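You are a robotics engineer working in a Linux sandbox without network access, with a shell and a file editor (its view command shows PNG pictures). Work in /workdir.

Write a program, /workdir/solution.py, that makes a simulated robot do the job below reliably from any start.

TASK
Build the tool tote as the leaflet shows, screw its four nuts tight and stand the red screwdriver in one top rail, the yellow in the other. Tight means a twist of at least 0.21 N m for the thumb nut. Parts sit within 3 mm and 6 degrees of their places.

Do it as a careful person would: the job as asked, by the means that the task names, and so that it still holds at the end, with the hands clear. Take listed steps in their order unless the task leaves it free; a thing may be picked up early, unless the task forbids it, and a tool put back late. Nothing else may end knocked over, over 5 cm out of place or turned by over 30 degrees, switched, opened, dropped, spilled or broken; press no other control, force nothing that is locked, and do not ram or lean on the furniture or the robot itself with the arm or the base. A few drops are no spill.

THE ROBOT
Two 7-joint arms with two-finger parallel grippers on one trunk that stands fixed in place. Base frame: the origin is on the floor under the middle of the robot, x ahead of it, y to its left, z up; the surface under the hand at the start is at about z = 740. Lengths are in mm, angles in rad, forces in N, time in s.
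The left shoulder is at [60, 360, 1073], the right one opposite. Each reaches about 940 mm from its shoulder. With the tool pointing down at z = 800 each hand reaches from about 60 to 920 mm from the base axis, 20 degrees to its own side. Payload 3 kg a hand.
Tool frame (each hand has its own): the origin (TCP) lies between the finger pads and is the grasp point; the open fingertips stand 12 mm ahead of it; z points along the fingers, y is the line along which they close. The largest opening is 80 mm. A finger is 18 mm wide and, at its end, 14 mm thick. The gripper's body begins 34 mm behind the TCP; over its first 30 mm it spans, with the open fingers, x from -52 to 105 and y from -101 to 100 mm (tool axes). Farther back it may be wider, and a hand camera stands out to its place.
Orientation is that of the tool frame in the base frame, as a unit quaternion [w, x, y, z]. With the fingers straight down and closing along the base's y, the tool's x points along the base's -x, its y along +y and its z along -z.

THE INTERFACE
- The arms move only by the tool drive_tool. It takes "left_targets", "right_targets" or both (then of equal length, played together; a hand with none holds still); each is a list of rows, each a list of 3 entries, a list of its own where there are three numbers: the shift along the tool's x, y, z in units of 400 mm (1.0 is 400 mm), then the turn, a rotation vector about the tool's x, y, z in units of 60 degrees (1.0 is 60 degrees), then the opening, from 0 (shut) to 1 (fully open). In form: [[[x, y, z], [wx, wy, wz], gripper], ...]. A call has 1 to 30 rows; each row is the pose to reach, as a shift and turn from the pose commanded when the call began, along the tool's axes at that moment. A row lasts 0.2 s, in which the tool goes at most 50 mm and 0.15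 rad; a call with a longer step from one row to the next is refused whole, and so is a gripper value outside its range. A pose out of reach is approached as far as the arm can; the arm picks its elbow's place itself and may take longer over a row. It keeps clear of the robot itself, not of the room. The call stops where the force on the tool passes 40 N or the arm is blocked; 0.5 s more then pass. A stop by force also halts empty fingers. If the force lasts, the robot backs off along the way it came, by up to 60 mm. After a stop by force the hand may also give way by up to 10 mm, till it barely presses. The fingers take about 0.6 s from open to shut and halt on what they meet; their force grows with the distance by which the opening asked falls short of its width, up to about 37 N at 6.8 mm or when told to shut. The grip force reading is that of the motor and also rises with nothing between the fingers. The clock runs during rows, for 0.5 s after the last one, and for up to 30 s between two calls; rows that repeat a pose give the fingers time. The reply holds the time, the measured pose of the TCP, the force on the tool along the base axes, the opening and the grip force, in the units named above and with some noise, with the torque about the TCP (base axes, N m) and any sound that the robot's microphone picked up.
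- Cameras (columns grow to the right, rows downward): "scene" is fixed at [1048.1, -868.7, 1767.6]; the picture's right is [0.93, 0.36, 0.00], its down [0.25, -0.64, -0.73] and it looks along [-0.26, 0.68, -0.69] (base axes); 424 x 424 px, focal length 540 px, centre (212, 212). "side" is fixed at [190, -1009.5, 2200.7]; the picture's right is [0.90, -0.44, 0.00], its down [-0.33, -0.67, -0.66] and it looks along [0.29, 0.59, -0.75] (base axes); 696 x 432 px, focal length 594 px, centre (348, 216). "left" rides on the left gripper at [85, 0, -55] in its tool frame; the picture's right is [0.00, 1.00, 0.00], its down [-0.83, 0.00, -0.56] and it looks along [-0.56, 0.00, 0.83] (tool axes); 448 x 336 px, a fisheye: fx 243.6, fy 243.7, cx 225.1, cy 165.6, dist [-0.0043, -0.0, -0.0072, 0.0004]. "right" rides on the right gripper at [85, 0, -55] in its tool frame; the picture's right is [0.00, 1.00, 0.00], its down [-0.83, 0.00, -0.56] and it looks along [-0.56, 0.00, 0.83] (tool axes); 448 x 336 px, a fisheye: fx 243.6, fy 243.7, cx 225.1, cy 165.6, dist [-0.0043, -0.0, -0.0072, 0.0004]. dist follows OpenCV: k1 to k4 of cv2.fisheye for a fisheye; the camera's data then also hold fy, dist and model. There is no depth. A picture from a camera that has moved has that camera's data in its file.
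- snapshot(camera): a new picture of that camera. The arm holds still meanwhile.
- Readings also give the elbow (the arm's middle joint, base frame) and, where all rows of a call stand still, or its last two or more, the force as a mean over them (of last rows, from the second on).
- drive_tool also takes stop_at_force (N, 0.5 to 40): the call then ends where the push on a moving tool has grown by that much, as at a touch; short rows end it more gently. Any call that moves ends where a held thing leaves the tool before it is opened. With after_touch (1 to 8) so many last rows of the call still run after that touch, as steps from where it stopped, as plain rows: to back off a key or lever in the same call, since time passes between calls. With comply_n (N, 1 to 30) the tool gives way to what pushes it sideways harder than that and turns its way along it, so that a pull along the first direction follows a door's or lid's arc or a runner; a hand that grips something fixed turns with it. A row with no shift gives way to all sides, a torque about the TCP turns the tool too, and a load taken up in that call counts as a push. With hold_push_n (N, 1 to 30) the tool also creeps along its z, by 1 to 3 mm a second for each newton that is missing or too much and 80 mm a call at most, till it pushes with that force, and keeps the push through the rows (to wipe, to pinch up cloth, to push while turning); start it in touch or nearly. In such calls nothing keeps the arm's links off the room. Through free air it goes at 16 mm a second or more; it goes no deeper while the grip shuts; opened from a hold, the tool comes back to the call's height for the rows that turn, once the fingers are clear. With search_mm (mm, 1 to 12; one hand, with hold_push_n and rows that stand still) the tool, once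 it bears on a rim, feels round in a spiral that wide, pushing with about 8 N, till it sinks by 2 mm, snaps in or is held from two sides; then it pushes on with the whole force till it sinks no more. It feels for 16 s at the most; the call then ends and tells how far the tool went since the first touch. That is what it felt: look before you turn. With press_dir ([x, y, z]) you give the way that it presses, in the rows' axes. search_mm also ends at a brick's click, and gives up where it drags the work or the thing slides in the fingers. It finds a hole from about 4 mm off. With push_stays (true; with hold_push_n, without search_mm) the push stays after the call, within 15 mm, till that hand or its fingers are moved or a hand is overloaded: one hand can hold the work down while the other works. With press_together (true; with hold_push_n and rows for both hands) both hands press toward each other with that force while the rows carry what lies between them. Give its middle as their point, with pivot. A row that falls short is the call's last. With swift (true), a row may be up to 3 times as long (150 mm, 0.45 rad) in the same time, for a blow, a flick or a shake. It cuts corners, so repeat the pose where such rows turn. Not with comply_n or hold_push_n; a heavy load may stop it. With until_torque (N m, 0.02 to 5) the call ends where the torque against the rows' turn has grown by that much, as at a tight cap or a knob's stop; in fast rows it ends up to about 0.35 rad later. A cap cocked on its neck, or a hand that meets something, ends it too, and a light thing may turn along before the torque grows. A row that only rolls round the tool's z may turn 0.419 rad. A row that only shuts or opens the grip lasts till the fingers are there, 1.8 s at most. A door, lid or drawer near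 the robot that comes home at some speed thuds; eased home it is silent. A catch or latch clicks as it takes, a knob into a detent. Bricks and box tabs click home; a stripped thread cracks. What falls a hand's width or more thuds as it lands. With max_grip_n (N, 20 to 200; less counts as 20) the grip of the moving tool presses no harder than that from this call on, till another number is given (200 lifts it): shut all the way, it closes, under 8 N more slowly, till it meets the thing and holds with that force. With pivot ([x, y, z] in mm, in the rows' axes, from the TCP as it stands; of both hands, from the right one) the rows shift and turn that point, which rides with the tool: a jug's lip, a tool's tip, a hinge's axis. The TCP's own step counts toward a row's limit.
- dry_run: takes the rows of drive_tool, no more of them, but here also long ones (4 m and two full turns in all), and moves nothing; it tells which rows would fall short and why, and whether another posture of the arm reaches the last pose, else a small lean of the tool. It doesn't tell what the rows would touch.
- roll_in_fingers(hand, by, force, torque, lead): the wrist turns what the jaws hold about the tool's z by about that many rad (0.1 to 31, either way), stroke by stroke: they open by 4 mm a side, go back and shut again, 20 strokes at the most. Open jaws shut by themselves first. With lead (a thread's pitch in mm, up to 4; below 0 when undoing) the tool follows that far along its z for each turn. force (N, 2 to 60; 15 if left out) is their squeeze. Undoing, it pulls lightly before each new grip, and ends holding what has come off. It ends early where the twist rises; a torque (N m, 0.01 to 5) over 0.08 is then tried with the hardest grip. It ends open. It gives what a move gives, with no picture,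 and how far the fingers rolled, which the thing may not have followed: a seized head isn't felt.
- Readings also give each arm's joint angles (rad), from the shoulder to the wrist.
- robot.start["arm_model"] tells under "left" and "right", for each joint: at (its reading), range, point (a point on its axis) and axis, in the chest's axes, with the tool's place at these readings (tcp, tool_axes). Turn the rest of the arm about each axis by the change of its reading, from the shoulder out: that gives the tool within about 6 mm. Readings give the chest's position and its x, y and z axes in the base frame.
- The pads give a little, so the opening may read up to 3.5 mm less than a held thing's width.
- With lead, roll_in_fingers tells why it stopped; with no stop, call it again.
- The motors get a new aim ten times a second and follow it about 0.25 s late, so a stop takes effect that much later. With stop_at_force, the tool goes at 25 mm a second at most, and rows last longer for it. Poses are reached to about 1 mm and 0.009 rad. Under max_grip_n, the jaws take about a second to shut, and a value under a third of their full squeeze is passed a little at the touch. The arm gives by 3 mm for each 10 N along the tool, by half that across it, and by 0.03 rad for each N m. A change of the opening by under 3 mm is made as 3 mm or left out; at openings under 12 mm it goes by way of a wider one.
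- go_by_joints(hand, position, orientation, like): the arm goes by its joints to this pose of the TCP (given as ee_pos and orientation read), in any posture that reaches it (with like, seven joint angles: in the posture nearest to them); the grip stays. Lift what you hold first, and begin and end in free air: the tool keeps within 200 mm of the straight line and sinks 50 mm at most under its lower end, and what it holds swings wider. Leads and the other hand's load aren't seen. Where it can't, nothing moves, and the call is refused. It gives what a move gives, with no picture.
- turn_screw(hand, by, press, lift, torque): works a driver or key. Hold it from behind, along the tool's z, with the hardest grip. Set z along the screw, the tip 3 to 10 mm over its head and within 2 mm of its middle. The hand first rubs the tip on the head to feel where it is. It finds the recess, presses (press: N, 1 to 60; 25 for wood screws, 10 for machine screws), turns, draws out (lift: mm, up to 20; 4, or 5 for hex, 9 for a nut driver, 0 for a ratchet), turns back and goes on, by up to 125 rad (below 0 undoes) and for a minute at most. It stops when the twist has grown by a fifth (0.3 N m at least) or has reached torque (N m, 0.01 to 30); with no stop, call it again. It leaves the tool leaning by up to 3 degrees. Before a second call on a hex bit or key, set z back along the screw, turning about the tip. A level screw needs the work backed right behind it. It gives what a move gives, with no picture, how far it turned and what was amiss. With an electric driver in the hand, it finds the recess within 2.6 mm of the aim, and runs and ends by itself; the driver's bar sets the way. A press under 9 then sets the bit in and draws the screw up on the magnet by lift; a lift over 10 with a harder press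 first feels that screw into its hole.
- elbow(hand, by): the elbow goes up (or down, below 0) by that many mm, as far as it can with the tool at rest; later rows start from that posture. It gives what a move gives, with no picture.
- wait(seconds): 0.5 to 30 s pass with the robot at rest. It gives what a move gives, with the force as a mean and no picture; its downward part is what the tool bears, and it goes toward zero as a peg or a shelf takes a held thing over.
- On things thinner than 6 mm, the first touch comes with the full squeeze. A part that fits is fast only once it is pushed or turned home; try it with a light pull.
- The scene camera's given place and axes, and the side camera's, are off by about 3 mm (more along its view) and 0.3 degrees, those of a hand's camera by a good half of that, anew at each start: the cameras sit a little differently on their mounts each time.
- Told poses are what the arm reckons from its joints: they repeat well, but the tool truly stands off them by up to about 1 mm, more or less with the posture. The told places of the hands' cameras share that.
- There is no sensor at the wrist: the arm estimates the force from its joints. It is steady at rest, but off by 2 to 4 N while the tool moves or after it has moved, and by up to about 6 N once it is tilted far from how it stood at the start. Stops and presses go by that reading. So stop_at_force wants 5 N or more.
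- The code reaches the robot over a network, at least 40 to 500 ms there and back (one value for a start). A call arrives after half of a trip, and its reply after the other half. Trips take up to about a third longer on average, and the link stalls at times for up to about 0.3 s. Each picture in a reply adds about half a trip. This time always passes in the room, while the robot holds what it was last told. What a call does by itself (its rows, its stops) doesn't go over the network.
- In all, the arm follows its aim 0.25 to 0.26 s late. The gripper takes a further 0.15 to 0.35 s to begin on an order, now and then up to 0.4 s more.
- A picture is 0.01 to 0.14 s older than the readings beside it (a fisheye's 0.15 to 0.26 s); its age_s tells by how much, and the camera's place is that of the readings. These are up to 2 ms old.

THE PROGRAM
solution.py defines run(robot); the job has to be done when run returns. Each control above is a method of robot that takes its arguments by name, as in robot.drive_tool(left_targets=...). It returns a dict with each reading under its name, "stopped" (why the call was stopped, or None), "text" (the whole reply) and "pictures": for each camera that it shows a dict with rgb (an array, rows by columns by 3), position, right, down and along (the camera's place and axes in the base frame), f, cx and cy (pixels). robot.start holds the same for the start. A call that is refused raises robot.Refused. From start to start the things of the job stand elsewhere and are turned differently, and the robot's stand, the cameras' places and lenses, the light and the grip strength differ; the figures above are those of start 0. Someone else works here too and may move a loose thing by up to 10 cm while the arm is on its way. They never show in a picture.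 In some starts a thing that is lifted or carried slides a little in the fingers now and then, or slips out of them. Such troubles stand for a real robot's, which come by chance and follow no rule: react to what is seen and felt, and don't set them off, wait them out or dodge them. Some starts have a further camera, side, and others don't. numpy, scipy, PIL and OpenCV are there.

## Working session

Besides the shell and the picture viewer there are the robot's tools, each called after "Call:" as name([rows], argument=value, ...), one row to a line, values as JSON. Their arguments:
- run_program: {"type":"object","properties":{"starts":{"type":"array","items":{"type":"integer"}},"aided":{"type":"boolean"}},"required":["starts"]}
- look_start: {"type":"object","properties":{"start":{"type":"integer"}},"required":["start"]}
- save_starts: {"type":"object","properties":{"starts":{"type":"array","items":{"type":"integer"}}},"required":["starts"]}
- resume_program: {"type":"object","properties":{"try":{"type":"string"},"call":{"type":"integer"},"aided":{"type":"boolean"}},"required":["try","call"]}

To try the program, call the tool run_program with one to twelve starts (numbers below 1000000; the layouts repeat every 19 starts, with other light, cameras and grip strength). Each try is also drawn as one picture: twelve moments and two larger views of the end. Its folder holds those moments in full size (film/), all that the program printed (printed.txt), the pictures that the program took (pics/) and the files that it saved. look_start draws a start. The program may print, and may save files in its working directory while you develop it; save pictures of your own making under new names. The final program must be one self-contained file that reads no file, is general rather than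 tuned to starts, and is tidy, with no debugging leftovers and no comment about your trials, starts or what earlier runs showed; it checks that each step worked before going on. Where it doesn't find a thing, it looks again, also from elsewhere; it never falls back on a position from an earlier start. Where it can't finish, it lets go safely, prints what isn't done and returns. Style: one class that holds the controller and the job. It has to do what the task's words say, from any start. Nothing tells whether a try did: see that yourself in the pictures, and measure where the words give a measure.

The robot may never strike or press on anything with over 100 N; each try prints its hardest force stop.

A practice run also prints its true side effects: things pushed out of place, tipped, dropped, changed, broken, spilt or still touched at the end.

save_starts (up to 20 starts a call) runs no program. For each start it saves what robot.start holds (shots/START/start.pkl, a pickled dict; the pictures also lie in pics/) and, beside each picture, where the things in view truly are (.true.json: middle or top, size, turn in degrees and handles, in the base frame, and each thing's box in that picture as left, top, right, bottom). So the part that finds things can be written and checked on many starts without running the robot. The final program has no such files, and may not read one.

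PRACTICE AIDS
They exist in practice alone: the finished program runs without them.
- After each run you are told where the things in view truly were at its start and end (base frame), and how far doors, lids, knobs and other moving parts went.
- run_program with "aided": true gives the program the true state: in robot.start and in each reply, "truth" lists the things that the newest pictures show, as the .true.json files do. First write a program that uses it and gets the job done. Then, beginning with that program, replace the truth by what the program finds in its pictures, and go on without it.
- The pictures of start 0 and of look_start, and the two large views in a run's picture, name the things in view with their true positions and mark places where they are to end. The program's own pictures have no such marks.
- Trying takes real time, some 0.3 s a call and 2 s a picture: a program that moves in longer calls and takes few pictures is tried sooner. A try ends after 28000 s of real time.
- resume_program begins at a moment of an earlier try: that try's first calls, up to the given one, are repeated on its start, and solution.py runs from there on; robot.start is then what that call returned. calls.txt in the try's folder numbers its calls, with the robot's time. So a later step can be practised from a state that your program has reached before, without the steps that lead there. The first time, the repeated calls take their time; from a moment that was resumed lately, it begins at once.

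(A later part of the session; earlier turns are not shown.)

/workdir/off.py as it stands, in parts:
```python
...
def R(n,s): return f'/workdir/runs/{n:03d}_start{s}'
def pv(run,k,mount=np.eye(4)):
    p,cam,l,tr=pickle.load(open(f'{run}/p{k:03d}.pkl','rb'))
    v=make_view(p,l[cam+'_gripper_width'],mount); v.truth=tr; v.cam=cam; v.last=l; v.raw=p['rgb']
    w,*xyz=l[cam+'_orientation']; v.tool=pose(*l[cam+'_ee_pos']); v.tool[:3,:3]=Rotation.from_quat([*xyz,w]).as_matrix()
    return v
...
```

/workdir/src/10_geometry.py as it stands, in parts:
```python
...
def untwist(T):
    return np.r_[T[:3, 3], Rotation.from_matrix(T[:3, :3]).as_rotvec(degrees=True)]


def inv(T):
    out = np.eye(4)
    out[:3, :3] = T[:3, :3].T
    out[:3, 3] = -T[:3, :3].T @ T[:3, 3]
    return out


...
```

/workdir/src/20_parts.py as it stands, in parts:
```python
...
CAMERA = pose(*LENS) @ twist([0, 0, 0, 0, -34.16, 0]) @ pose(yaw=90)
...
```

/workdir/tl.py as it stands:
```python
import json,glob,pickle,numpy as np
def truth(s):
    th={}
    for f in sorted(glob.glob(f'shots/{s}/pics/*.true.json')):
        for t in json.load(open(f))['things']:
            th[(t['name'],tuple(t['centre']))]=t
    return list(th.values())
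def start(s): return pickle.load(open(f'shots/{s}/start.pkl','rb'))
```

```bash
cd /workdir && python - <<'E'
import os; os.chdir('/workdir'); import sys; sys.path.insert(0,'.')
from off import *
for s in (20,29):
  for k in (0,1,2,3,5,7,20,21,22,8,9,11,15,16,17,18,19):
    v=pv(R(8,s),k); print(s,k,v.cam[0],untwist(inv(v.tool)@v.told@inv(CAMERA)),end=' | ' if k%2 else '\n')
E
ls runs/008_start20/pics | head -3; cat runs/008_start20/pics/$(ls runs/008_start20/pics | grep json | grep -v true | tail -1) | tr -d ' \n'
```

```text
20 0 l [ 0.46  0.78 -0.24 -0.02 -0.18 -0.05]
20 1 l [ 0.76  0.98 -0.28 -0.07 -0.12 -0.01] | 20 2 l [ 0.71  0.72 -0.33 -0.   -0.01 -0.09]
20 3 l [ 1.    0.78  0.2   0.   -0.02 -0.12] | 20 5 l [ 0.81  0.82 -0.27  0.05 -0.09 -0.06] | 20 7 l [ 0.39  1.06 -0.3   0.02 -0.08 -0.07] | 20 20 l [ 0.55 -0.98 -0.12 -0.13  0.01  0.  ]
20 21 l [ 1.09  0.32 -0.06  0.02 -0.17 -0.01] | 20 22 l [-0.39  0.92 -0.36  0.09 -0.05  0.04]
20 8 r [ 0.1  -0.26 -0.01 -0.04  0.02 -0.1 ]
20 9 r [ 0.09 -0.2   0.01  0.   -0.1  -0.01] | 20 11 r [ 0.39 -0.24 -0.17  0.01 -0.11 -0.03] | 20 15 r [ 0.17 -0.37  0.07  0.01 -0.07  0.04] | 20 16 r [ 0.   -0.18  0.15 -0.1  -0.07 -0.08]
20 17 r [ 0.47  0.02  0.06 -0.07 -0.11 -0.03] | 20 18 r [ 0.06  0.29 -0.24  0.08  0.05 -0.03]
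20 19 r [-0.29  0.13 -0.15 -0.05 -0.04 -0.06] | 29 0 l [-0.97  0.68 -0.49  0.11  0.01  0.02]
29 1 l [-0.89  1.1  -0.53  0.02  0.01 -0.05] | 29 2 l [-0.78  1.23 -0.43  0.13  0.05  0.1 ]
29 3 l [-0.5   1.58 -0.39  0.07 -0.    0.04] | 29 5 l [-1.07  1.23  0.31  0.1   0.05 -0.07] | 29 7 l [-1.09  0.82 -0.2   0.08 -0.06 -0.06] | 29 20 l [ 1.76  0.73 -0.43  0.04 -0.19  0.  ]
29 21 l [-0.59  1.61 -0.16  0.09 -0.02 -0.01] | 29 22 l [-1.48 -0.9  -0.54  0.01  0.06  0.06]
29 8 r [ 0.48 -0.08  0.29  0.09 -0.11 -0.04]
29 9 r [ 0.16 -0.07  0.1   0.04  0.01  0.04] | 29 11 r [0.26 0.14 0.14 0.02 0.05 0.  ] | 29 15 r [0.45 0.41 0.2  0.01 0.04 0.03] | 29 16 r [ 0.31 -0.39  0.04  0.09 -0.01 -0.07]
29 17 r [0.59 0.28 0.06 0.01 0.01 0.01] | 29 18 r [-0.17  0.4   0.13 -0.04 -0.05  0.  ]
29 19 r [-0.33 -0.43  0.19 -0.01 -0.1  -0.06] | 000_left.json
000_left.png
000_right.json
{"position":[694.1,-25.7,990.4],"right":[-0.9079,0.4192,0.004],"down":[0.349,0.7505,0.5612],"along":[0.2323,0.5108,-0.8277],"f":243.6,"cx":225.1,"cy":165.6,"fy":243.7,"dist":[-0.0043,-0.0,-0.0072,0.0004],"model":"fisheye","age_s":0.177}
```

```bash
cd /workdir && ls && cat mk.sh && cat src/10_geometry.py src/20_parts.py
```

```text
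__pycache__
ba.py
base.txt
cam.py
mk.sh
off.py
pics
rect.py
runs
sh.py
shots
solution.py
src
start0
t.py
tl.py
v
x
#!/bin/bash
# mk.sh [tail]  -> dev build with src/dev.txt + tail ; mk.sh final -> clean build
cd /workdir
if [ "$1" = final ]; then cat src/*.py > solution.py; else cat src/*.py src/dev.txt $1 > solution.py; fi
python -m py_compile solution.py && wc -l solution.py
"""Build the tool tote of the leaflet with two arms and their hand cameras.

Lengths are in mm and angles in degrees unless named otherwise. A pose is a 4 x 4 matrix.
Parts are found in plan views made from the hand cameras' pictures; their exact poses come from
fitting the edges of small solid models to the pictures.
"""
import itertools
from collections import namedtuple
from types import SimpleNamespace

import cv2
import numpy as np
from scipy.optimize import least_squares
from scipy.spatial.transform import Rotation

# ---------------------------------------------------------------- poses

UP = np.array([0.0, 0.0, 1.0])


def pose(x=0.0, y=0.0, z=0.0, yaw=0.0):
    c, s = np.cos(np.radians(yaw)), np.sin(np.radians(yaw))
    return np.array([[c, -s, 0, x], [s, c, 0, y], [0, 0, 1, z], [0, 0, 0, 1.0]])


def twist(x):
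    """The pose for a shift and a rotation vector, six numbers in all."""
    T = np.eye(4)
    T[:3, :3] = cv2.Rodrigues(np.radians(np.asarray(x[3:6], float)))[0]
    T[:3, 3] = x[:3]
    return T


def untwist(T):
    return np.r_[T[:3, 3], Rotation.from_matrix(T[:3, :3]).as_rotvec(degrees=True)]


def inv(T):
    out = np.eye(4)
    out[:3, :3] = T[:3, :3].T
    out[:3, 3] = -T[:3, :3].T @ T[:3, 3]
    return out


def carry(T, points):
    return np.asarray(points, float) @ T[:3, :3].T + T[:3, 3]


def raised(T, dz):
    return pose(z=dz) @ T


def yaw_of(T):
    return np.degrees(np.arctan2(T[1, 0], T[0, 0]))


def tilt_of(T):
    return np.degrees(np.arccos(np.clip(T[2, 2], -1, 1)))


def wrap(angle, period=360.0):
    return (angle + period / 2) % period - period / 2


def apart(A, B):
    return float(np.hypot(*(A[:2, 3] - B[:2, 3])))


def unit(v):
    return v / (np.linalg.norm(v, axis=-1, keepdims=True) + 1e-12)


def tool(point, yaw=0.0, lean=0.0, roll=0.0):
    """A tool pose. At yaw 0 the camera is on the robot's side; lean points the fingers away from it."""
    return pose(*point, yaw) @ twist([0, 0, 0, roll, 0, 0]) @ twist([0, 0, 0, 0, 180 - lean, 0])


# ---------------------------------------------------------------- solid models

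# edges: short straight pieces (n, 2, 3); boxes: corners (n, 2, 3); rounds: upright cones (x, y, z0, z1, r0, r1)
Shape = namedtuple("Shape", "edges boxes rounds")


def box(x0, x1, y0, y1, z0, z1):
    return [[x0, y0, z0], [x1, y1, z1]]


def line(a, b, step):
    a, b = np.array(a, float), np.array(b, float)
    cuts = np.linspace(a, b, max(1, int(round(np.linalg.norm(b - a) / step))) + 1)
    return [[p, q] for p, q in zip(cuts, cuts[1:])]


def outline(corners, z, step):
    return [e for a, b in zip(corners, corners[1:] + corners[:1]) for e in line([*a, z], [*b, z], step)]


def circle(x, y, z, r, n):
    a = np.linspace(0, 2 * np.pi, n + 1)
    r = r * (1 + 1 / np.cos(np.pi / n)) / 2
    ring = np.c_[x + r * np.cos(a), y + r * np.sin(a), np.full(n + 1, z)]
    return [[p, q] for p, q in zip(ring, ring[1:])]


def solid(boxes=(), step=None, edges=(), rounds=()):
    """A shape made of boxes and cones; with step, the boxes' true edges are added to the given ones."""
    boxes = np.array(boxes, float).reshape(-1, 2, 3)
    edges = list(edges)
    for axis in range(3 if step else 0):
        u, v = [a for a in range(3) if a != axis]
        stops = np.unique(boxes[:, :, axis])
        probes = np.zeros((4, 3))
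        probes[:, [u, v]] = 0.05 * np.array([[1, 1], [1, -1], [-1, 1], [-1, -1]])
        for a, b, (lo, hi) in itertools.product(np.unique(boxes[:, :, u]), np.unique(boxes[:, :, v]),
                                                zip(stops, stops[1:])):
            ends = np.zeros((2, 3))
            ends[:, u], ends[:, v], ends[:, axis] = a, b, (lo, hi)
            near = (ends.mean(0) + probes)[:, None]
            if ((near > boxes[:, 0]) & (near < boxes[:, 1])).all(2).any(1).sum() % 2:
                edges += line(*ends, step)
    return Shape(np.array(edges, float).reshape(-1, 2, 3), boxes, np.array(rounds, float).reshape(-1, 6))


def merged(placed):
    """One shape from (shape, pose) pairs whose poses are turned by quarter turns only."""
    rounds = [np.r_[carry(T, [*r[:2], 0])[:2], r[2:4] + T[2, 3], r[4:]] for s, T in placed for r in s.rounds]
    return Shape(np.concatenate([carry(T, s.edges) for s, T in placed]),
                 np.concatenate([np.sort(carry(T, s.boxes), 1) for s, T in placed]),
                 np.array(rounds).reshape(-1, 6))


def distance(shape, points):
    """How far each point is from the shape; 0 inside it."""
    p = points[:, None]
    gap = np.maximum(np.maximum(shape.boxes[:, 0] - p, p - shape.boxes[:, 1]), 0)
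    best = np.sqrt((gap ** 2).sum(2)).min(1, initial=1e6)
    for x, y, z0, z1, *radii in shape.rounds:
        side = np.maximum(np.hypot(points[:, 0] - x, points[:, 1] - y) - max(radii), 0)
        best = np.minimum(best, np.hypot(side, np.maximum(np.maximum(z0 - points[:, 2], points[:, 2] - z1), 0)))
    return best


def screened(shape, eye, points, grow):
    """Which points the shape, grown by a margin, hides from the eye."""
    ray = points - eye
    ray = np.where(np.abs(ray) < 1e-6, 1e-6, ray)
    a = (shape.boxes[:, 0] - grow - eye) / ray[:, None]
    b = (shape.boxes[:, 1] + grow - eye) / ray[:, None]
    enter, leave = np.minimum(a, b).max(2), np.maximum(a, b).min(2)
    hit = ((enter < leave) & (enter < 1) & (leave > 0)).any(1)
    flat = (ray[:, :2] ** 2).sum(1)
    for x, y, z0, z1, *radii in shape.rounds:
        off = eye[:2] - (x, y)
        mid = -(ray[:, :2] @ off) / flat
        room = mid ** 2 - (off @ off - (min(radii) + grow) ** 2) / flat
        half = np.sqrt(np.maximum(room, 0))
        a, b = (z0 - grow - eye[2]) / ray[:, 2], (z1 + grow - eye[2]) / ray[:, 2]
        enter, leave = np.maximum(mid - half, np.minimum(a, b)), np.minimum(mid + half, np.maximum(a, b))
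        hit |= (room > 0) & (enter < leave) & (enter < 1) & (leave > 0)
    return hit


def skin(shape, step):
    """Points all over the shape's surface."""
    points = []
    for lo, hi in shape.boxes:
        axes = [np.linspace(a, b, int(np.ceil((b - a) / step)) + 1) for a, b in zip(lo, hi)]
        grid = np.stack(np.meshgrid(*axes), -1).reshape(-1, 3)
        points.append(grid[((grid == lo) | (grid == hi)).any(1)])
    for x, y, z0, z1, r0, r1 in shape.rounds:
        for z, r in np.linspace((z0, r0), (z1, r1), int(np.ceil((z1 - z0) / step)) + 1):
            points.append(np.array(circle(x, y, z, r, max(6, int(6.3 * r / step))))[:, 0])
    return np.concatenate(points)


# ---------------------------------------------------------------- the parts
# Each part's origin is in the middle of its underside, with x along its length.

TABLE = 740.0
SUNK, DECK, RIM, RAIL_TOP, ROD_TOP = 14.0, 18.0, 88.0, 98.0, 107.0      # heights in the built tote
RODS = [(115.0, 60.0), (-115.0, 60.0), (-115.0, -60.0), (115.0, -60.0)]
NUT_R, NUT_H = 13.5, 14.0


def floor_shape():
    cuts = [(90.9, 5.3), (33.9, 5.3), (33.9, 56.3), (26.1, 56.3), (26.1, 5.3)]
    half = cuts + [(-x, y) for x, y in cuts[::-1]]
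    edges = outline(half + [(-x, -y) for x, y in half], DECK, 8)
    edges += outline([(137, 82), (-137, 82), (-137, -82), (137, -82)], DECK, 10)
    for x, y in RODS:
        edges += outline([(x + a, y + b) for a, b in 15.9 * np.array([(1, 1), (-1, 1), (-1, -1), (1, -1)])], DECK, 8)
    rods = [(x, y, DECK, ROD_TOP, 2.8, 2.8) for x, y in RODS]
    return solid([box(-137, 137, -82, 82, 0, DECK)], None, edges, rods)


def post_shape():
    corners = [box(*sorted((4 * a, 15 * a)), *sorted((4 * b, 15 * b)), 0, 74) for a in (1, -1) for b in (1, -1)]
    return solid(corners + [box(-7, 7, -7, 7, 0, 74)], 6, circle(0, 0, 74, 3.75, 8) + circle(0, 0, 0, 3.75, 8))


def board_shape(thickness, panels):
    return solid([box(x0, x1, -thickness / 2, thickness / 2, z0, z1) for x0, x1, z0, z1 in panels], 7)


def rail_shape():
    holes = [e for x, y, r in ((60, 11, 4), (-60, 11, 4), (0, -5, 3.75)) for e in circle(x, y, 10, r, 10)]
    return solid([box(-75, 75, -26, 26, 0, 10)], 8, holes)


def nut_shape():
    rims = circle(0, 0, NUT_H, NUT_R, 20) + circle(0, 0, 0, NUT_R, 20) + circle(0, 0, NUT_H, 3, 6)
    return solid(edges=rims, rounds=[(0, 0, 0, NUT_H, NUT_R, NUT_R)])


def driver_shape():
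    profile = [(57, 10), (59.5, 12), (63, 12), (72, 9), (86, 13), (123, 13), (134, 8.5)]
    handle = [(0, 0, z0, z1, r0, r1) for (z0, r0), (z1, r1) in zip(profile, profile[1:])]
    rims = circle(0, 0, 134, 8.5, 14) + circle(0, 0, 59.5, 12, 14)
    return solid(edges=rims, rounds=[(0, 0, 0, 57, 3, 3)] + handle)


SHAPES = {
    "floor": floor_shape(),
    "post": post_shape(),
    "long": board_shape(6, [(-107, 107, 0, 70)]),
    "short": board_shape(6, [(-52, 52, 0, 70)]),
    "divider": board_shape(6, [(-55.5, -5.5, 0, 73.5), (5.5, 55.5, 0, 73.5), (-55.5, 55.5, 0, 36.5)]),
    "handle": board_shape(9, [(-90, -34, 0, 73.5), (34, 90, 0, 73.5), (-26, 26, 0, 73.5), (-72, 72, 37, 100),
                              (-60, -43, 90, 148), (43, 60, 90, 148), (-60, 60, 129, 148)]),
    "rail": rail_shape(),
    "nut": nut_shape(),
    "red": driver_shape(),
    "yellow": driver_shape(),
    "rack": solid([box(-136, 136, -145, 145, 0, 22)]),
    "block": solid([box(-65, 65, -20, 20, 0, 44)]),
}
SKINS = {kind: skin(shape, 5) for kind, shape in SHAPES.items()}

# foot: how high it stands over the table as laid out; level: the height at which it shows in a plan view;
# turn: the angle after which it looks the same (0 if round); width: between the fingers;
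# entry: how far over its seat it first meets the tote; seats: in the floor's frame.
Kind = namedtuple("Kind", "name colour foot level turn width entry seats")
HOLES = [pose(x, 0, RAIL_TOP - 57) for x in (99, -99)]
KINDS = {
    "floor": Kind("floor", "wood", 0, DECK, 180, 0, 0, [pose()]),
    "post": Kind("corner post", None, 0, 74, 90, 30, ROD_TOP - SUNK, [pose(x, y, SUNK) for x, y in RODS]),
    "short": Kind("short board", "green", 6, 70, 180, 6, RIM - DECK, [pose(x, 0, DECK, 90) for x in (115, -115)]),
    "long": Kind("long board", "green", 6, 70, 180, 6, RIM - DECK, [pose(0, y, DECK) for y in (60, -60)]),
    "divider": Kind("divider", "wood", 6, 73.5, 180, 6, RIM - SUNK, [pose(x, 0, SUNK, 90) for x in (30, -30)]),
    "handle": Kind("handle board", "wood", 6, 148, 180, 9, RIM - SUNK, [pose(0, 0, SUNK)]),
    "rail": Kind("top rail", "wood", 0, 10, 360, 52, ROD_TOP - RIM, [pose(104, 0, RIM, -90), pose(-104, 0, RIM, 90)]),
    "nut": Kind("thumb nut", "black", 0, NUT_H, 0, 2 * NUT_R, ROD_TOP - RAIL_TOP, [pose(*r, RAIL_TOP) for r in RODS]),
    "red": Kind("red screwdriver", "red", 5, 105, 0, 26, 57, HOLES),
    "yellow": Kind("yellow screwdriver", "yellow", 5, 105, 0, 26, 57, HOLES),
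}
BOARDS, DRIVERS = ("short", "long", "divider", "handle"), ("red", "yellow")


def turns(kind):
    """The turns about its upright that leave a part as it is."""
    return [pose(yaw=a) for a in range(0, 360, KINDS[kind].turn or 15)]


# ---------------------------------------------------------------- the hand, in the tool frame

LENS = np.array([85.0, 0.0, -55.0])
CAMERA = pose(*LENS) @ twist([0, 0, 0, 0, -34.16, 0]) @ pose(yaw=90)
PALM = [box(-24, 24, -102, 102, -66, -34), box(-31, 31, -102, 102, -112, -66), box(-52, -24, -17, 17, -81, -45)]
RIG = solid(PALM + [box(70, 112, -17, 17, -84, -44), box(24, 90, -10, 10, -105, -65)],
            rounds=[(0, 0, -250, -115, 90, 90)])
RIG_CORNERS = skin(RIG, 60)


def fingers(opening):
    return [box(-x, x, *sorted((side * (opening / 2 + inner), side * (opening / 2 + outer))), z0, z1)
            for x, inner, outer, z0, z1 in ((9, 0, 14, -6, 12), (10, 6, 21, -20, -6), (11, 8, 26, -34, -20))
            for side in (1, -1)]


def grasps(kind):
    """Ways to hold a part, as (cost, the tool's pose in the part's frame)."""
    holds = {"post": [(0, 66)], "long": [(-45, 62), (-60, 62), (-100, 62)], "short": [(0, 62), (-20, 62)],
             "divider": [(-22, 65.5), (22, 65.5)], "handle": [(-20, 140), (-45, 140), (45, 140)],
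             "rail": [(-45, 13.5), (-60, 13.5), (60, 13.5)], "nut": [(0, 13.5)]}.get(kind, [(0, 113)])
    yaws = range(0, 360, min(KINDS[kind].turn, 180) or 15)
    rolls = (0, 4, -4, 7, -7) if kind == "handle" else (0,)
    found = []
    for (rank, (x, z)), yaw, lean, roll in itertools.product(enumerate(holds), yaws, range(-55, 56, 5), rolls):
        tip = 12 * np.cos(np.radians(lean)) + 9 * abs(np.sin(np.radians(lean)))
        cost = rank + abs(lean) / (5 if lean > 0 else 4) + abs(roll)
        found.append((cost, pose(yaw=yaw) @ tool((x, 0, max(z, tip + 1.5)), 0, lean, roll)))
    return sorted(found, key=lambda g: g[0])
```

```bash
cd /workdir && cat src/30_vision.py src/35_find.py src/40_paths.py
```

```text
# ---------------------------------------------------------------- pictures and edge fits

def make_view(picture, opening, mount):
    """A hand camera's picture with its pose; mount corrects the pose that came with it."""
    told = np.eye(4)
    told[:3, :3] = np.array([picture["right"], picture["down"], picture["along"]], float).T
    told[:3, 3] = picture["position"]
    view = SimpleNamespace(rgb=cv2.GaussianBlur(np.asarray(picture["rgb"], np.float32), (0, 0), 0.6),
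                           told=told, pose=told @ mount, tool=told @ inv(CAMERA), hand=solid(PALM + fingers(opening)),
                           focal=np.array([picture["f"], picture["fy"]]), dist=np.array(picture["dist"], float),
                           centre=np.array([picture["cx"], picture["cy"]]))
    view.white = table_colour(view)
    return view


def pixels(view, q):
    """Where points given in the camera's frame lie in its fisheye picture."""
    r = np.hypot(q[..., 0], q[..., 1]) + 1e-9
    t = np.arctan2(r, q[..., 2])
    k, t2 = view.dist, t * t
    bent = t * (1 + t2 * (k[0] + t2 * (k[1] + t2 * (k[2] + t2 * k[3]))))
    return view.centre + view.focal * q[..., :2] * (bent / r)[..., None]


def in_picture(view, uv, margin=4):
    h, w = view.rgb.shape[:2]
    return ((uv > margin) & (uv < (w - 1 - margin, h - 1 - margin))).all(-1) & \
        (np.linalg.norm(uv - view.centre, axis=-1) < 252 - margin)


def colours(view, uv):
    uv = uv.astype(np.float32)
    flat = uv.reshape(len(uv), -1, 2)
    return cv2.remap(view.rgb, flat, None, cv2.INTER_CUBIC, borderMode=cv2.BORDER_REPLICATE).reshape(*uv.shape[:-1], 3)


def seen_edges(view, shape, T, screens):
    """The edge pieces that the view shows of a shape at T; all poses are in the camera's frame."""
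    eye = inv(T)[:3, 3]
    edges = [shape.edges]
    for x, y, z0, z1, r0, r1 in shape.rounds:
        to_eye = eye[:2] - (x, y)
        cosine = (r0 + (r1 - r0) * (eye[2] - z0) / (z1 - z0)) / np.hypot(*to_eye)
        for side in (1, -1) if abs(cosine) < 1 else ():
            a = np.arctan2(to_eye[1], to_eye[0]) + side * np.arccos(cosine)
            ends = [(x + r * np.cos(a), y + r * np.sin(a), z) for z, r in ((z0, r0), (z1, r1))]
            edges.append(np.array(line(*ends, 4)))
    edges = np.concatenate(edges)
    uv = pixels(view, carry(T, edges))
    edges = edges[in_picture(view, uv).all(1) & (np.linalg.norm(uv[:, 1] - uv[:, 0], axis=1) > 1)]
    for other, place, grow in [(shape, T, -0.15)] + screens:
        local = inv(place) @ T
        inner = edges[:, :1] + (edges[:, 1:] - edges[:, :1]) * np.array([[0.1], [0.9]])
        hidden = screened(other, inv(place)[:3, 3], carry(local, inner).reshape(-1, 3), grow)
        edges = edges[~hidden.reshape(-1, 2).any(1)]
    return edges


def edge_profiles(terms, x, sigma, span):
    """Edge strength across each edge piece, every half pixel, and how the piece moves with x."""
    offsets = np.arange(-2 * span - 1, 2 * span + 2) / 2
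    strength, slopes = [], []
    for view, shape, place, screens in terms:
        T = place(x)
        edges = seen_edges(view, shape, T, screens)
        if not len(edges):
            continue
        middle = edges.mean(1)
        run = pixels(view, carry(T, edges[:, :1] + (edges[:, 1:] - edges[:, :1]) * np.linspace(.15, .85, 5)[:, None]))
        across = unit(run[:, -1] - run[:, 0])[:, ::-1] * (1, -1)
        profile = colours(view, run[:, :, None] + offsets[:, None] * across[:, None, None]).mean(1)
        step = np.linalg.norm(profile[:, 2:] - profile[:, :-2], axis=2)
        strength.append(step / np.sqrt(profile.mean((1, 2)).clip(0) + 20)[:, None])
        slope = np.zeros((len(edges), len(x)))
        for i in np.flatnonzero(sigma):
            moved = pixels(view, carry(place(x + 0.01 * np.eye(len(x))[i]), middle))
            slope[:, i] = 100 * ((moved - run[:, 2]) * across).sum(1)
        slopes.append(slope)
    if not strength:
        return np.zeros((0, len(offsets) - 2)), np.zeros((0, len(x)))
    return np.concatenate(strength), np.concatenate(slopes)


def best_shift(strength, slopes, sigma):
    """The change of the parameters that puts most edge pieces on edges of the picture."""
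    rng = np.random.default_rng(0)
    worth = (strength ** 2 / (strength ** 2 + 1)).astype(np.float32)
    last = worth.shape[1] - 1
    rows = np.arange(len(worth))[:, None]
    speed = np.sqrt((slopes ** 2).mean(0)) + 1e-6
    trials = rng.normal(size=(2000, len(sigma))) * sigma
    for blur in (2.0, 1.0, 0.5, 0.3):
        soft = cv2.GaussianBlur(worth, (0, 0), 2 * blur, sigmaY=1e-3)
        at = np.clip(np.rint(2 * slopes @ trials.T + last / 2), 0, last).astype(int)
        score = soft[rows, at].mean(0) - 0.002 * ((trials / (sigma + 1e-9)) ** 2).sum(1)
        best = trials[np.argsort(-score)[:40]]
        spread = np.minimum(0.5 * sigma, 0.8 * blur / speed)
        trials = np.r_[best, np.repeat(best, 25, 0) + rng.normal(size=(1000, len(sigma))) * spread]
    return best[0]


def align(terms, sigma):
    """Fit parameters of prior spread sigma so that model edges lie on picture edges.

    A term is (view, shape, place, screens), where place(x) is the shape's pose in the camera's frame.
    Gives the parameters, the share of edge pieces that were found, and the spread that is left.
    """
    sigma = np.array(sigma, float)
    x = np.zeros(len(sigma))
    prior = np.diag(1 / (sigma ** 2 + 1e-10))
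    strength, slopes = edge_profiles(terms, x, sigma, 1)
    if len(strength) < 6:
        return x, 0.0, sigma
    span = int(np.clip(2.5 * np.percentile(np.linalg.norm(slopes * sigma, axis=1), 90), 3, 40))
    for size, share in ((span, 1.0), (4, min(1.0, 1.5 / span))):
        strength, slopes = edge_profiles(terms, x, sigma, size)
        if len(strength):
            x = x + best_shift(strength, slopes, sigma * share)
    for width in (1.2, 0.8, 0.6):
        strength, slopes = edge_profiles(terms, x, sigma, 3)
        if len(strength) < 6:
            return x, 0.0, sigma
        left, mid, right = strength[:, :-2], strength[:, 1:-1], strength[:, 2:]
        offset = np.arange(-5, 6) / 2 + 0.25 * (left - right) / np.minimum(left + right - 2 * mid, -1e-6)
        peak = np.where((mid >= left) & (mid > right), mid, 0)
        pick = np.arange(len(peak)), np.argmax(peak * np.exp(-np.minimum((offset / (2 * width)) ** 2, 50)), 1)
        offset, peak = np.where(peak[pick] > 0, offset[pick], 9), peak[pick]
        change = np.zeros(len(x))
        for _ in range(6):
            miss = offset - slopes @ change
            weight = peak ** 2 / (peak ** 2 + 1) / (1 + (miss / width) ** 2) ** 2 / 0.5 ** 2
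            normal = slopes.T @ (slopes * weight[:, None]) + prior
            change = np.linalg.solve(normal, slopes.T @ (weight * offset) - prior @ x)
        x = x + change
    found = (np.abs(miss) < 0.8) * peak ** 2 / (peak ** 2 + 0.25)
    return x, float(found.mean()), np.sqrt(np.diag(np.linalg.inv(normal)))


def screens_for(view, others):
    """The view's own hand and the other (shape, pose) pairs as things that hide, in the camera's frame."""
    to_camera = inv(view.pose)
    return [(view.hand, to_camera @ view.tool, 2.0)] + [(shape, to_camera @ T, 0.8) for shape, T in others]


def fit(shape, T, views, sigma, others=()):
    """Refine the pose T of a shape that stands still; sigma is along and about its own axes."""
    terms = [(v, shape, lambda x, A=inv(v.pose) @ T: A @ twist(x), screens_for(v, others)) for v in views]
    x, quality, spread = align(terms, sigma)
    return T @ twist(x), quality, spread


# ---------------------------------------------------------------- finding parts in plan views

CELL = 2.0


def tint(rgb, colour):
    """Where a picture, in which the table is (1, 1, 1), has the colour."""
    r, g, b = np.moveaxis(rgb, -1, 0)
    if colour == "green":
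        return g > 1.25 * r
    if colour == "red":
        return r > 2.2 * g
    if colour == "yellow":
        return (g > 2.8 * b) & (g > 0.72 * r)
    if colour == "wood":
        return (r > 1.3 * b) & (r > g) & (r < 2.2 * g)
    return (colour == "black") & (np.maximum(np.abs(r - g), np.abs(b - g)) < 0.1 + 0.1 * g) & (g < 0.55)


def seen_on(view, points):
    """The colours, with the table as white, that the view shows at a grid of points, and where it sees them."""
    uv = pixels(view, carry(inv(view.pose), points))
    few = points[::4, ::4]
    hidden = screened(view.hand, LENS, carry(inv(view.tool), few.reshape(-1, 3)), 4).reshape(few.shape[:2])
    hidden = np.kron(hidden, np.ones((4, 4), bool))[:uv.shape[0], :uv.shape[1]]
    return colours(view, uv) / view.white, in_picture(view, uv) & ~hidden


def table_colour(view):
    points = np.stack(np.meshgrid(np.arange(540, 920, 8.0), np.arange(-480, 560, 8.0), TABLE), -1)[:, :, 0]
    view.white = 1.0
    rgb, ok = seen_on(view, points)
    rgb = rgb[ok] if ok.sum() > 50 else view.rgb.reshape(-1, 3)
    colourful = np.ptp(rgb, axis=1) / (rgb.sum(1) + 1) - rgb.sum(1) / 8000
    return np.median(rgb[colourful <= np.percentile(colourful, 30)], 0) + 1


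def plan_view(views, xs, ys, z, colour):
    """Over a level plane: the edges that the views agree on, as doubled directions, and the colour's share."""
    points = np.stack(np.meshgrid(xs, ys, z, indexing="ij"), -1)[:, :, 0]
    total = np.zeros((len(xs), len(ys), 3), np.float32)
    weights = np.full((len(xs), len(ys), 1), 1e-3, np.float32)
    for view in views:
        eye = view.pose[:3, 3]
        near = np.ix_(np.abs(xs - eye[0]) < 560, np.abs(ys - eye[1]) < 400)
        if min(points[near].shape[:2]) < 4 or eye[2] < z + 20:
            continue
        rgb, ok = seen_on(view, points[near])
        tone = np.sqrt(rgb.clip(0)).astype(np.float32)
        dx, dy = cv2.Sobel(tone, -1, 0, 1), cv2.Sobel(tone, -1, 1, 0)
        power = (dx ** 2 + dy ** 2).sum(2) + 0.4 ** 2
        field = np.dstack([(dx ** 2 - dy ** 2).sum(2) / power, 2 * (dx * dy).sum(2) / power, tint(rgb, colour)])
        weight = cv2.erode(ok.astype(np.float32), None) * (250 / np.linalg.norm(points[near] - eye, axis=2)) ** 3
        total[near] += field * weight[..., None]
        weights[near] += weight[..., None]
    return cv2.GaussianBlur(total / weights, (0, 0), 0.7)


def stencil(shape, top, yaw, half):
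    """What plan_view shows around a shape whose top face lies in the plane."""
    out = np.zeros((2 * half + 1, 2 * half + 1, 3), np.float32)
    edges = carry(pose(yaw=yaw), shape.edges[(np.abs(shape.edges[:, :, 2] - top) < 0.1).all(1)])[:, :, :2]
    run = edges[:, 1] - edges[:, 0]
    angle, length = 2 * np.arctan2(run[:, 0], -run[:, 1]), np.linalg.norm(run, axis=1)
    for share in np.linspace(0.0625, 0.9375, 8):
        i, j = np.rint((edges[:, 0] + share * run) / CELL + half).astype(int).T
        np.add.at(out[:, :, :2], (i, j), np.c_[np.cos(angle), np.sin(angle)] * length[:, None] / length.sum() / 8)
    cells = CELL * np.arange(-half, half + 1)
    grid = np.stack(np.meshgrid(cells, cells, top - 0.1, indexing="ij"), -1).reshape(-1, 3)
    gap = distance(shape, carry(pose(yaw=-yaw), grid)).reshape(out.shape[:2])
    inside, around = gap == 0, (gap > 3) & (gap < 9)
    out[:, :, 2] = 0.5 * (inside / inside.sum() - around / around.sum())
    return out


def candidates(views, kind, area, count):
    """The likeliest (score, pose) pairs for a part that stands as it was laid out."""
    shape, info = SHAPES[kind], KINDS[kind]
    radius = np.linalg.norm(SKINS[kind][:, :2], axis=1).max()
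    half = int(radius / CELL) + 6
    xs, ys = (np.arange(lo - half * CELL, hi + half * CELL, CELL) for lo, hi in area)
    field = plan_view(views, xs, ys, TABLE + info.foot + info.level, info.colour)
    best, turn = -9.0, 0.0
    for yaw in np.arange(0, min(info.turn, 180) or 1, max(2.5, 210 / radius)):
        score = cv2.matchTemplate(field, stencil(shape, info.level, yaw, half), cv2.TM_CCORR)
        best, turn = np.maximum(best, score), np.where(score > best, yaw, turn)
    found = []
    for _ in range(count):
        i, j = np.unravel_index(best.argmax(), best.shape)
        found.append((float(best[i, j]), pose(xs[i + half], ys[j + half], TABLE + info.foot, turn[i, j])))
        cv2.circle(best, (int(j), int(i)), int(min(1.5 * radius, 40) / CELL), -9.0, -1)
    return found


def nearest_views(views, kind, T, count=3):
    """The nearest views that show most of a part at T."""
    points = carry(T, SKINS[kind][::len(SKINS[kind]) // 30 + 1])

    def shown(view):
        free = ~screened(view.hand, LENS, carry(inv(view.tool), points), 2)
        return (free & in_picture(view, pixels(view, carry(inv(view.pose), points)))).mean()

    return sorted([v for v in views if shown(v) > 0.5], key=lambda v: np.linalg.norm(v.pose[:3, 3] - T[:3, 3]))[:count]


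# ---------------------------------------------------------------- reach and paths

UPPER_ARM, FOREARM, WRIST_OFFSET, WRIST_TO_TCP = 326.6, 392.8, 88.0, 207.0
WRIST_MIDDLE, WRIST_SWING = 45.0, 164.0     # the last joint's range; its middle is turned toward the other arm


def posture(shoulder, T):
    """With the elbow up: the mm that the arm could still stretch at T, and the degrees left in its last joint."""
    z = T[:3, 2]
    flange = T[:3, 3] - WRIST_TO_TCP * z - shoulder
    forearm = unit(flange * (1, 1, 0))
    for _ in range(3):
        outward = unit(forearm - (forearm @ z) * z)
        wrist = flange - WRIST_OFFSET * outward
        span = np.linalg.norm(wrist)
        dip = np.arccos(np.clip((FOREARM ** 2 + span ** 2 - UPPER_ARM ** 2) / (2 * FOREARM * span), -1, 1)) + 0.21
        pitch = min(np.arcsin(wrist[2] / span) - dip, 0.0)
        pitch = max(pitch, np.arcsin(z[2]) + 0.2)
        forearm = np.cos(pitch) * unit(wrist * (1, 1, 0)) + np.sin(pitch) * UP
    last = np.degrees(np.arctan2(outward @ T[:3, 1], -outward @ T[:3, 0]))
    return UPPER_ARM + FOREARM - span, WRIST_SWING - abs(wrap(last - np.sign(shoulder[1]) * WRIST_MIDDLE))


def split(shoulder, T):
    """A tool pose as place, swing from upright, and a yaw that keeps within the last joint's range."""
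    axis = np.cross(-UP, T[:3, 2])
    swing = unit(axis) * np.degrees(np.arctan2(np.linalg.norm(axis), -T[2, 2]))
    upright = twist([0, 0, 0, *-swing]) @ T @ inv(tool((0, 0, 0)))
    arm = T[:3, 3] - WRIST_TO_TCP * T[:3, 2] - shoulder
    middle = np.degrees(np.arctan2(arm[1], arm[0])) - np.sign(shoulder[1]) * WRIST_MIDDLE
    return np.r_[T[:3, 3], swing, middle + wrap(yaw_of(upright) - middle)]


def between(shoulder, A, B, step=40.0, turn=7.5):
    """Tool poses from A to B, evenly spaced."""
    a, b = split(shoulder, A), split(shoulder, B)
    change = b - a
    n = int(max(np.linalg.norm(change[:3]) / step, (np.linalg.norm(change[3:6]) + abs(change[6])) / turn)) + 1
    return [twist(x[:6]) @ tool((0, 0, 0), x[6]) for x in np.linspace(a, b, n + 1)[1:]]
```

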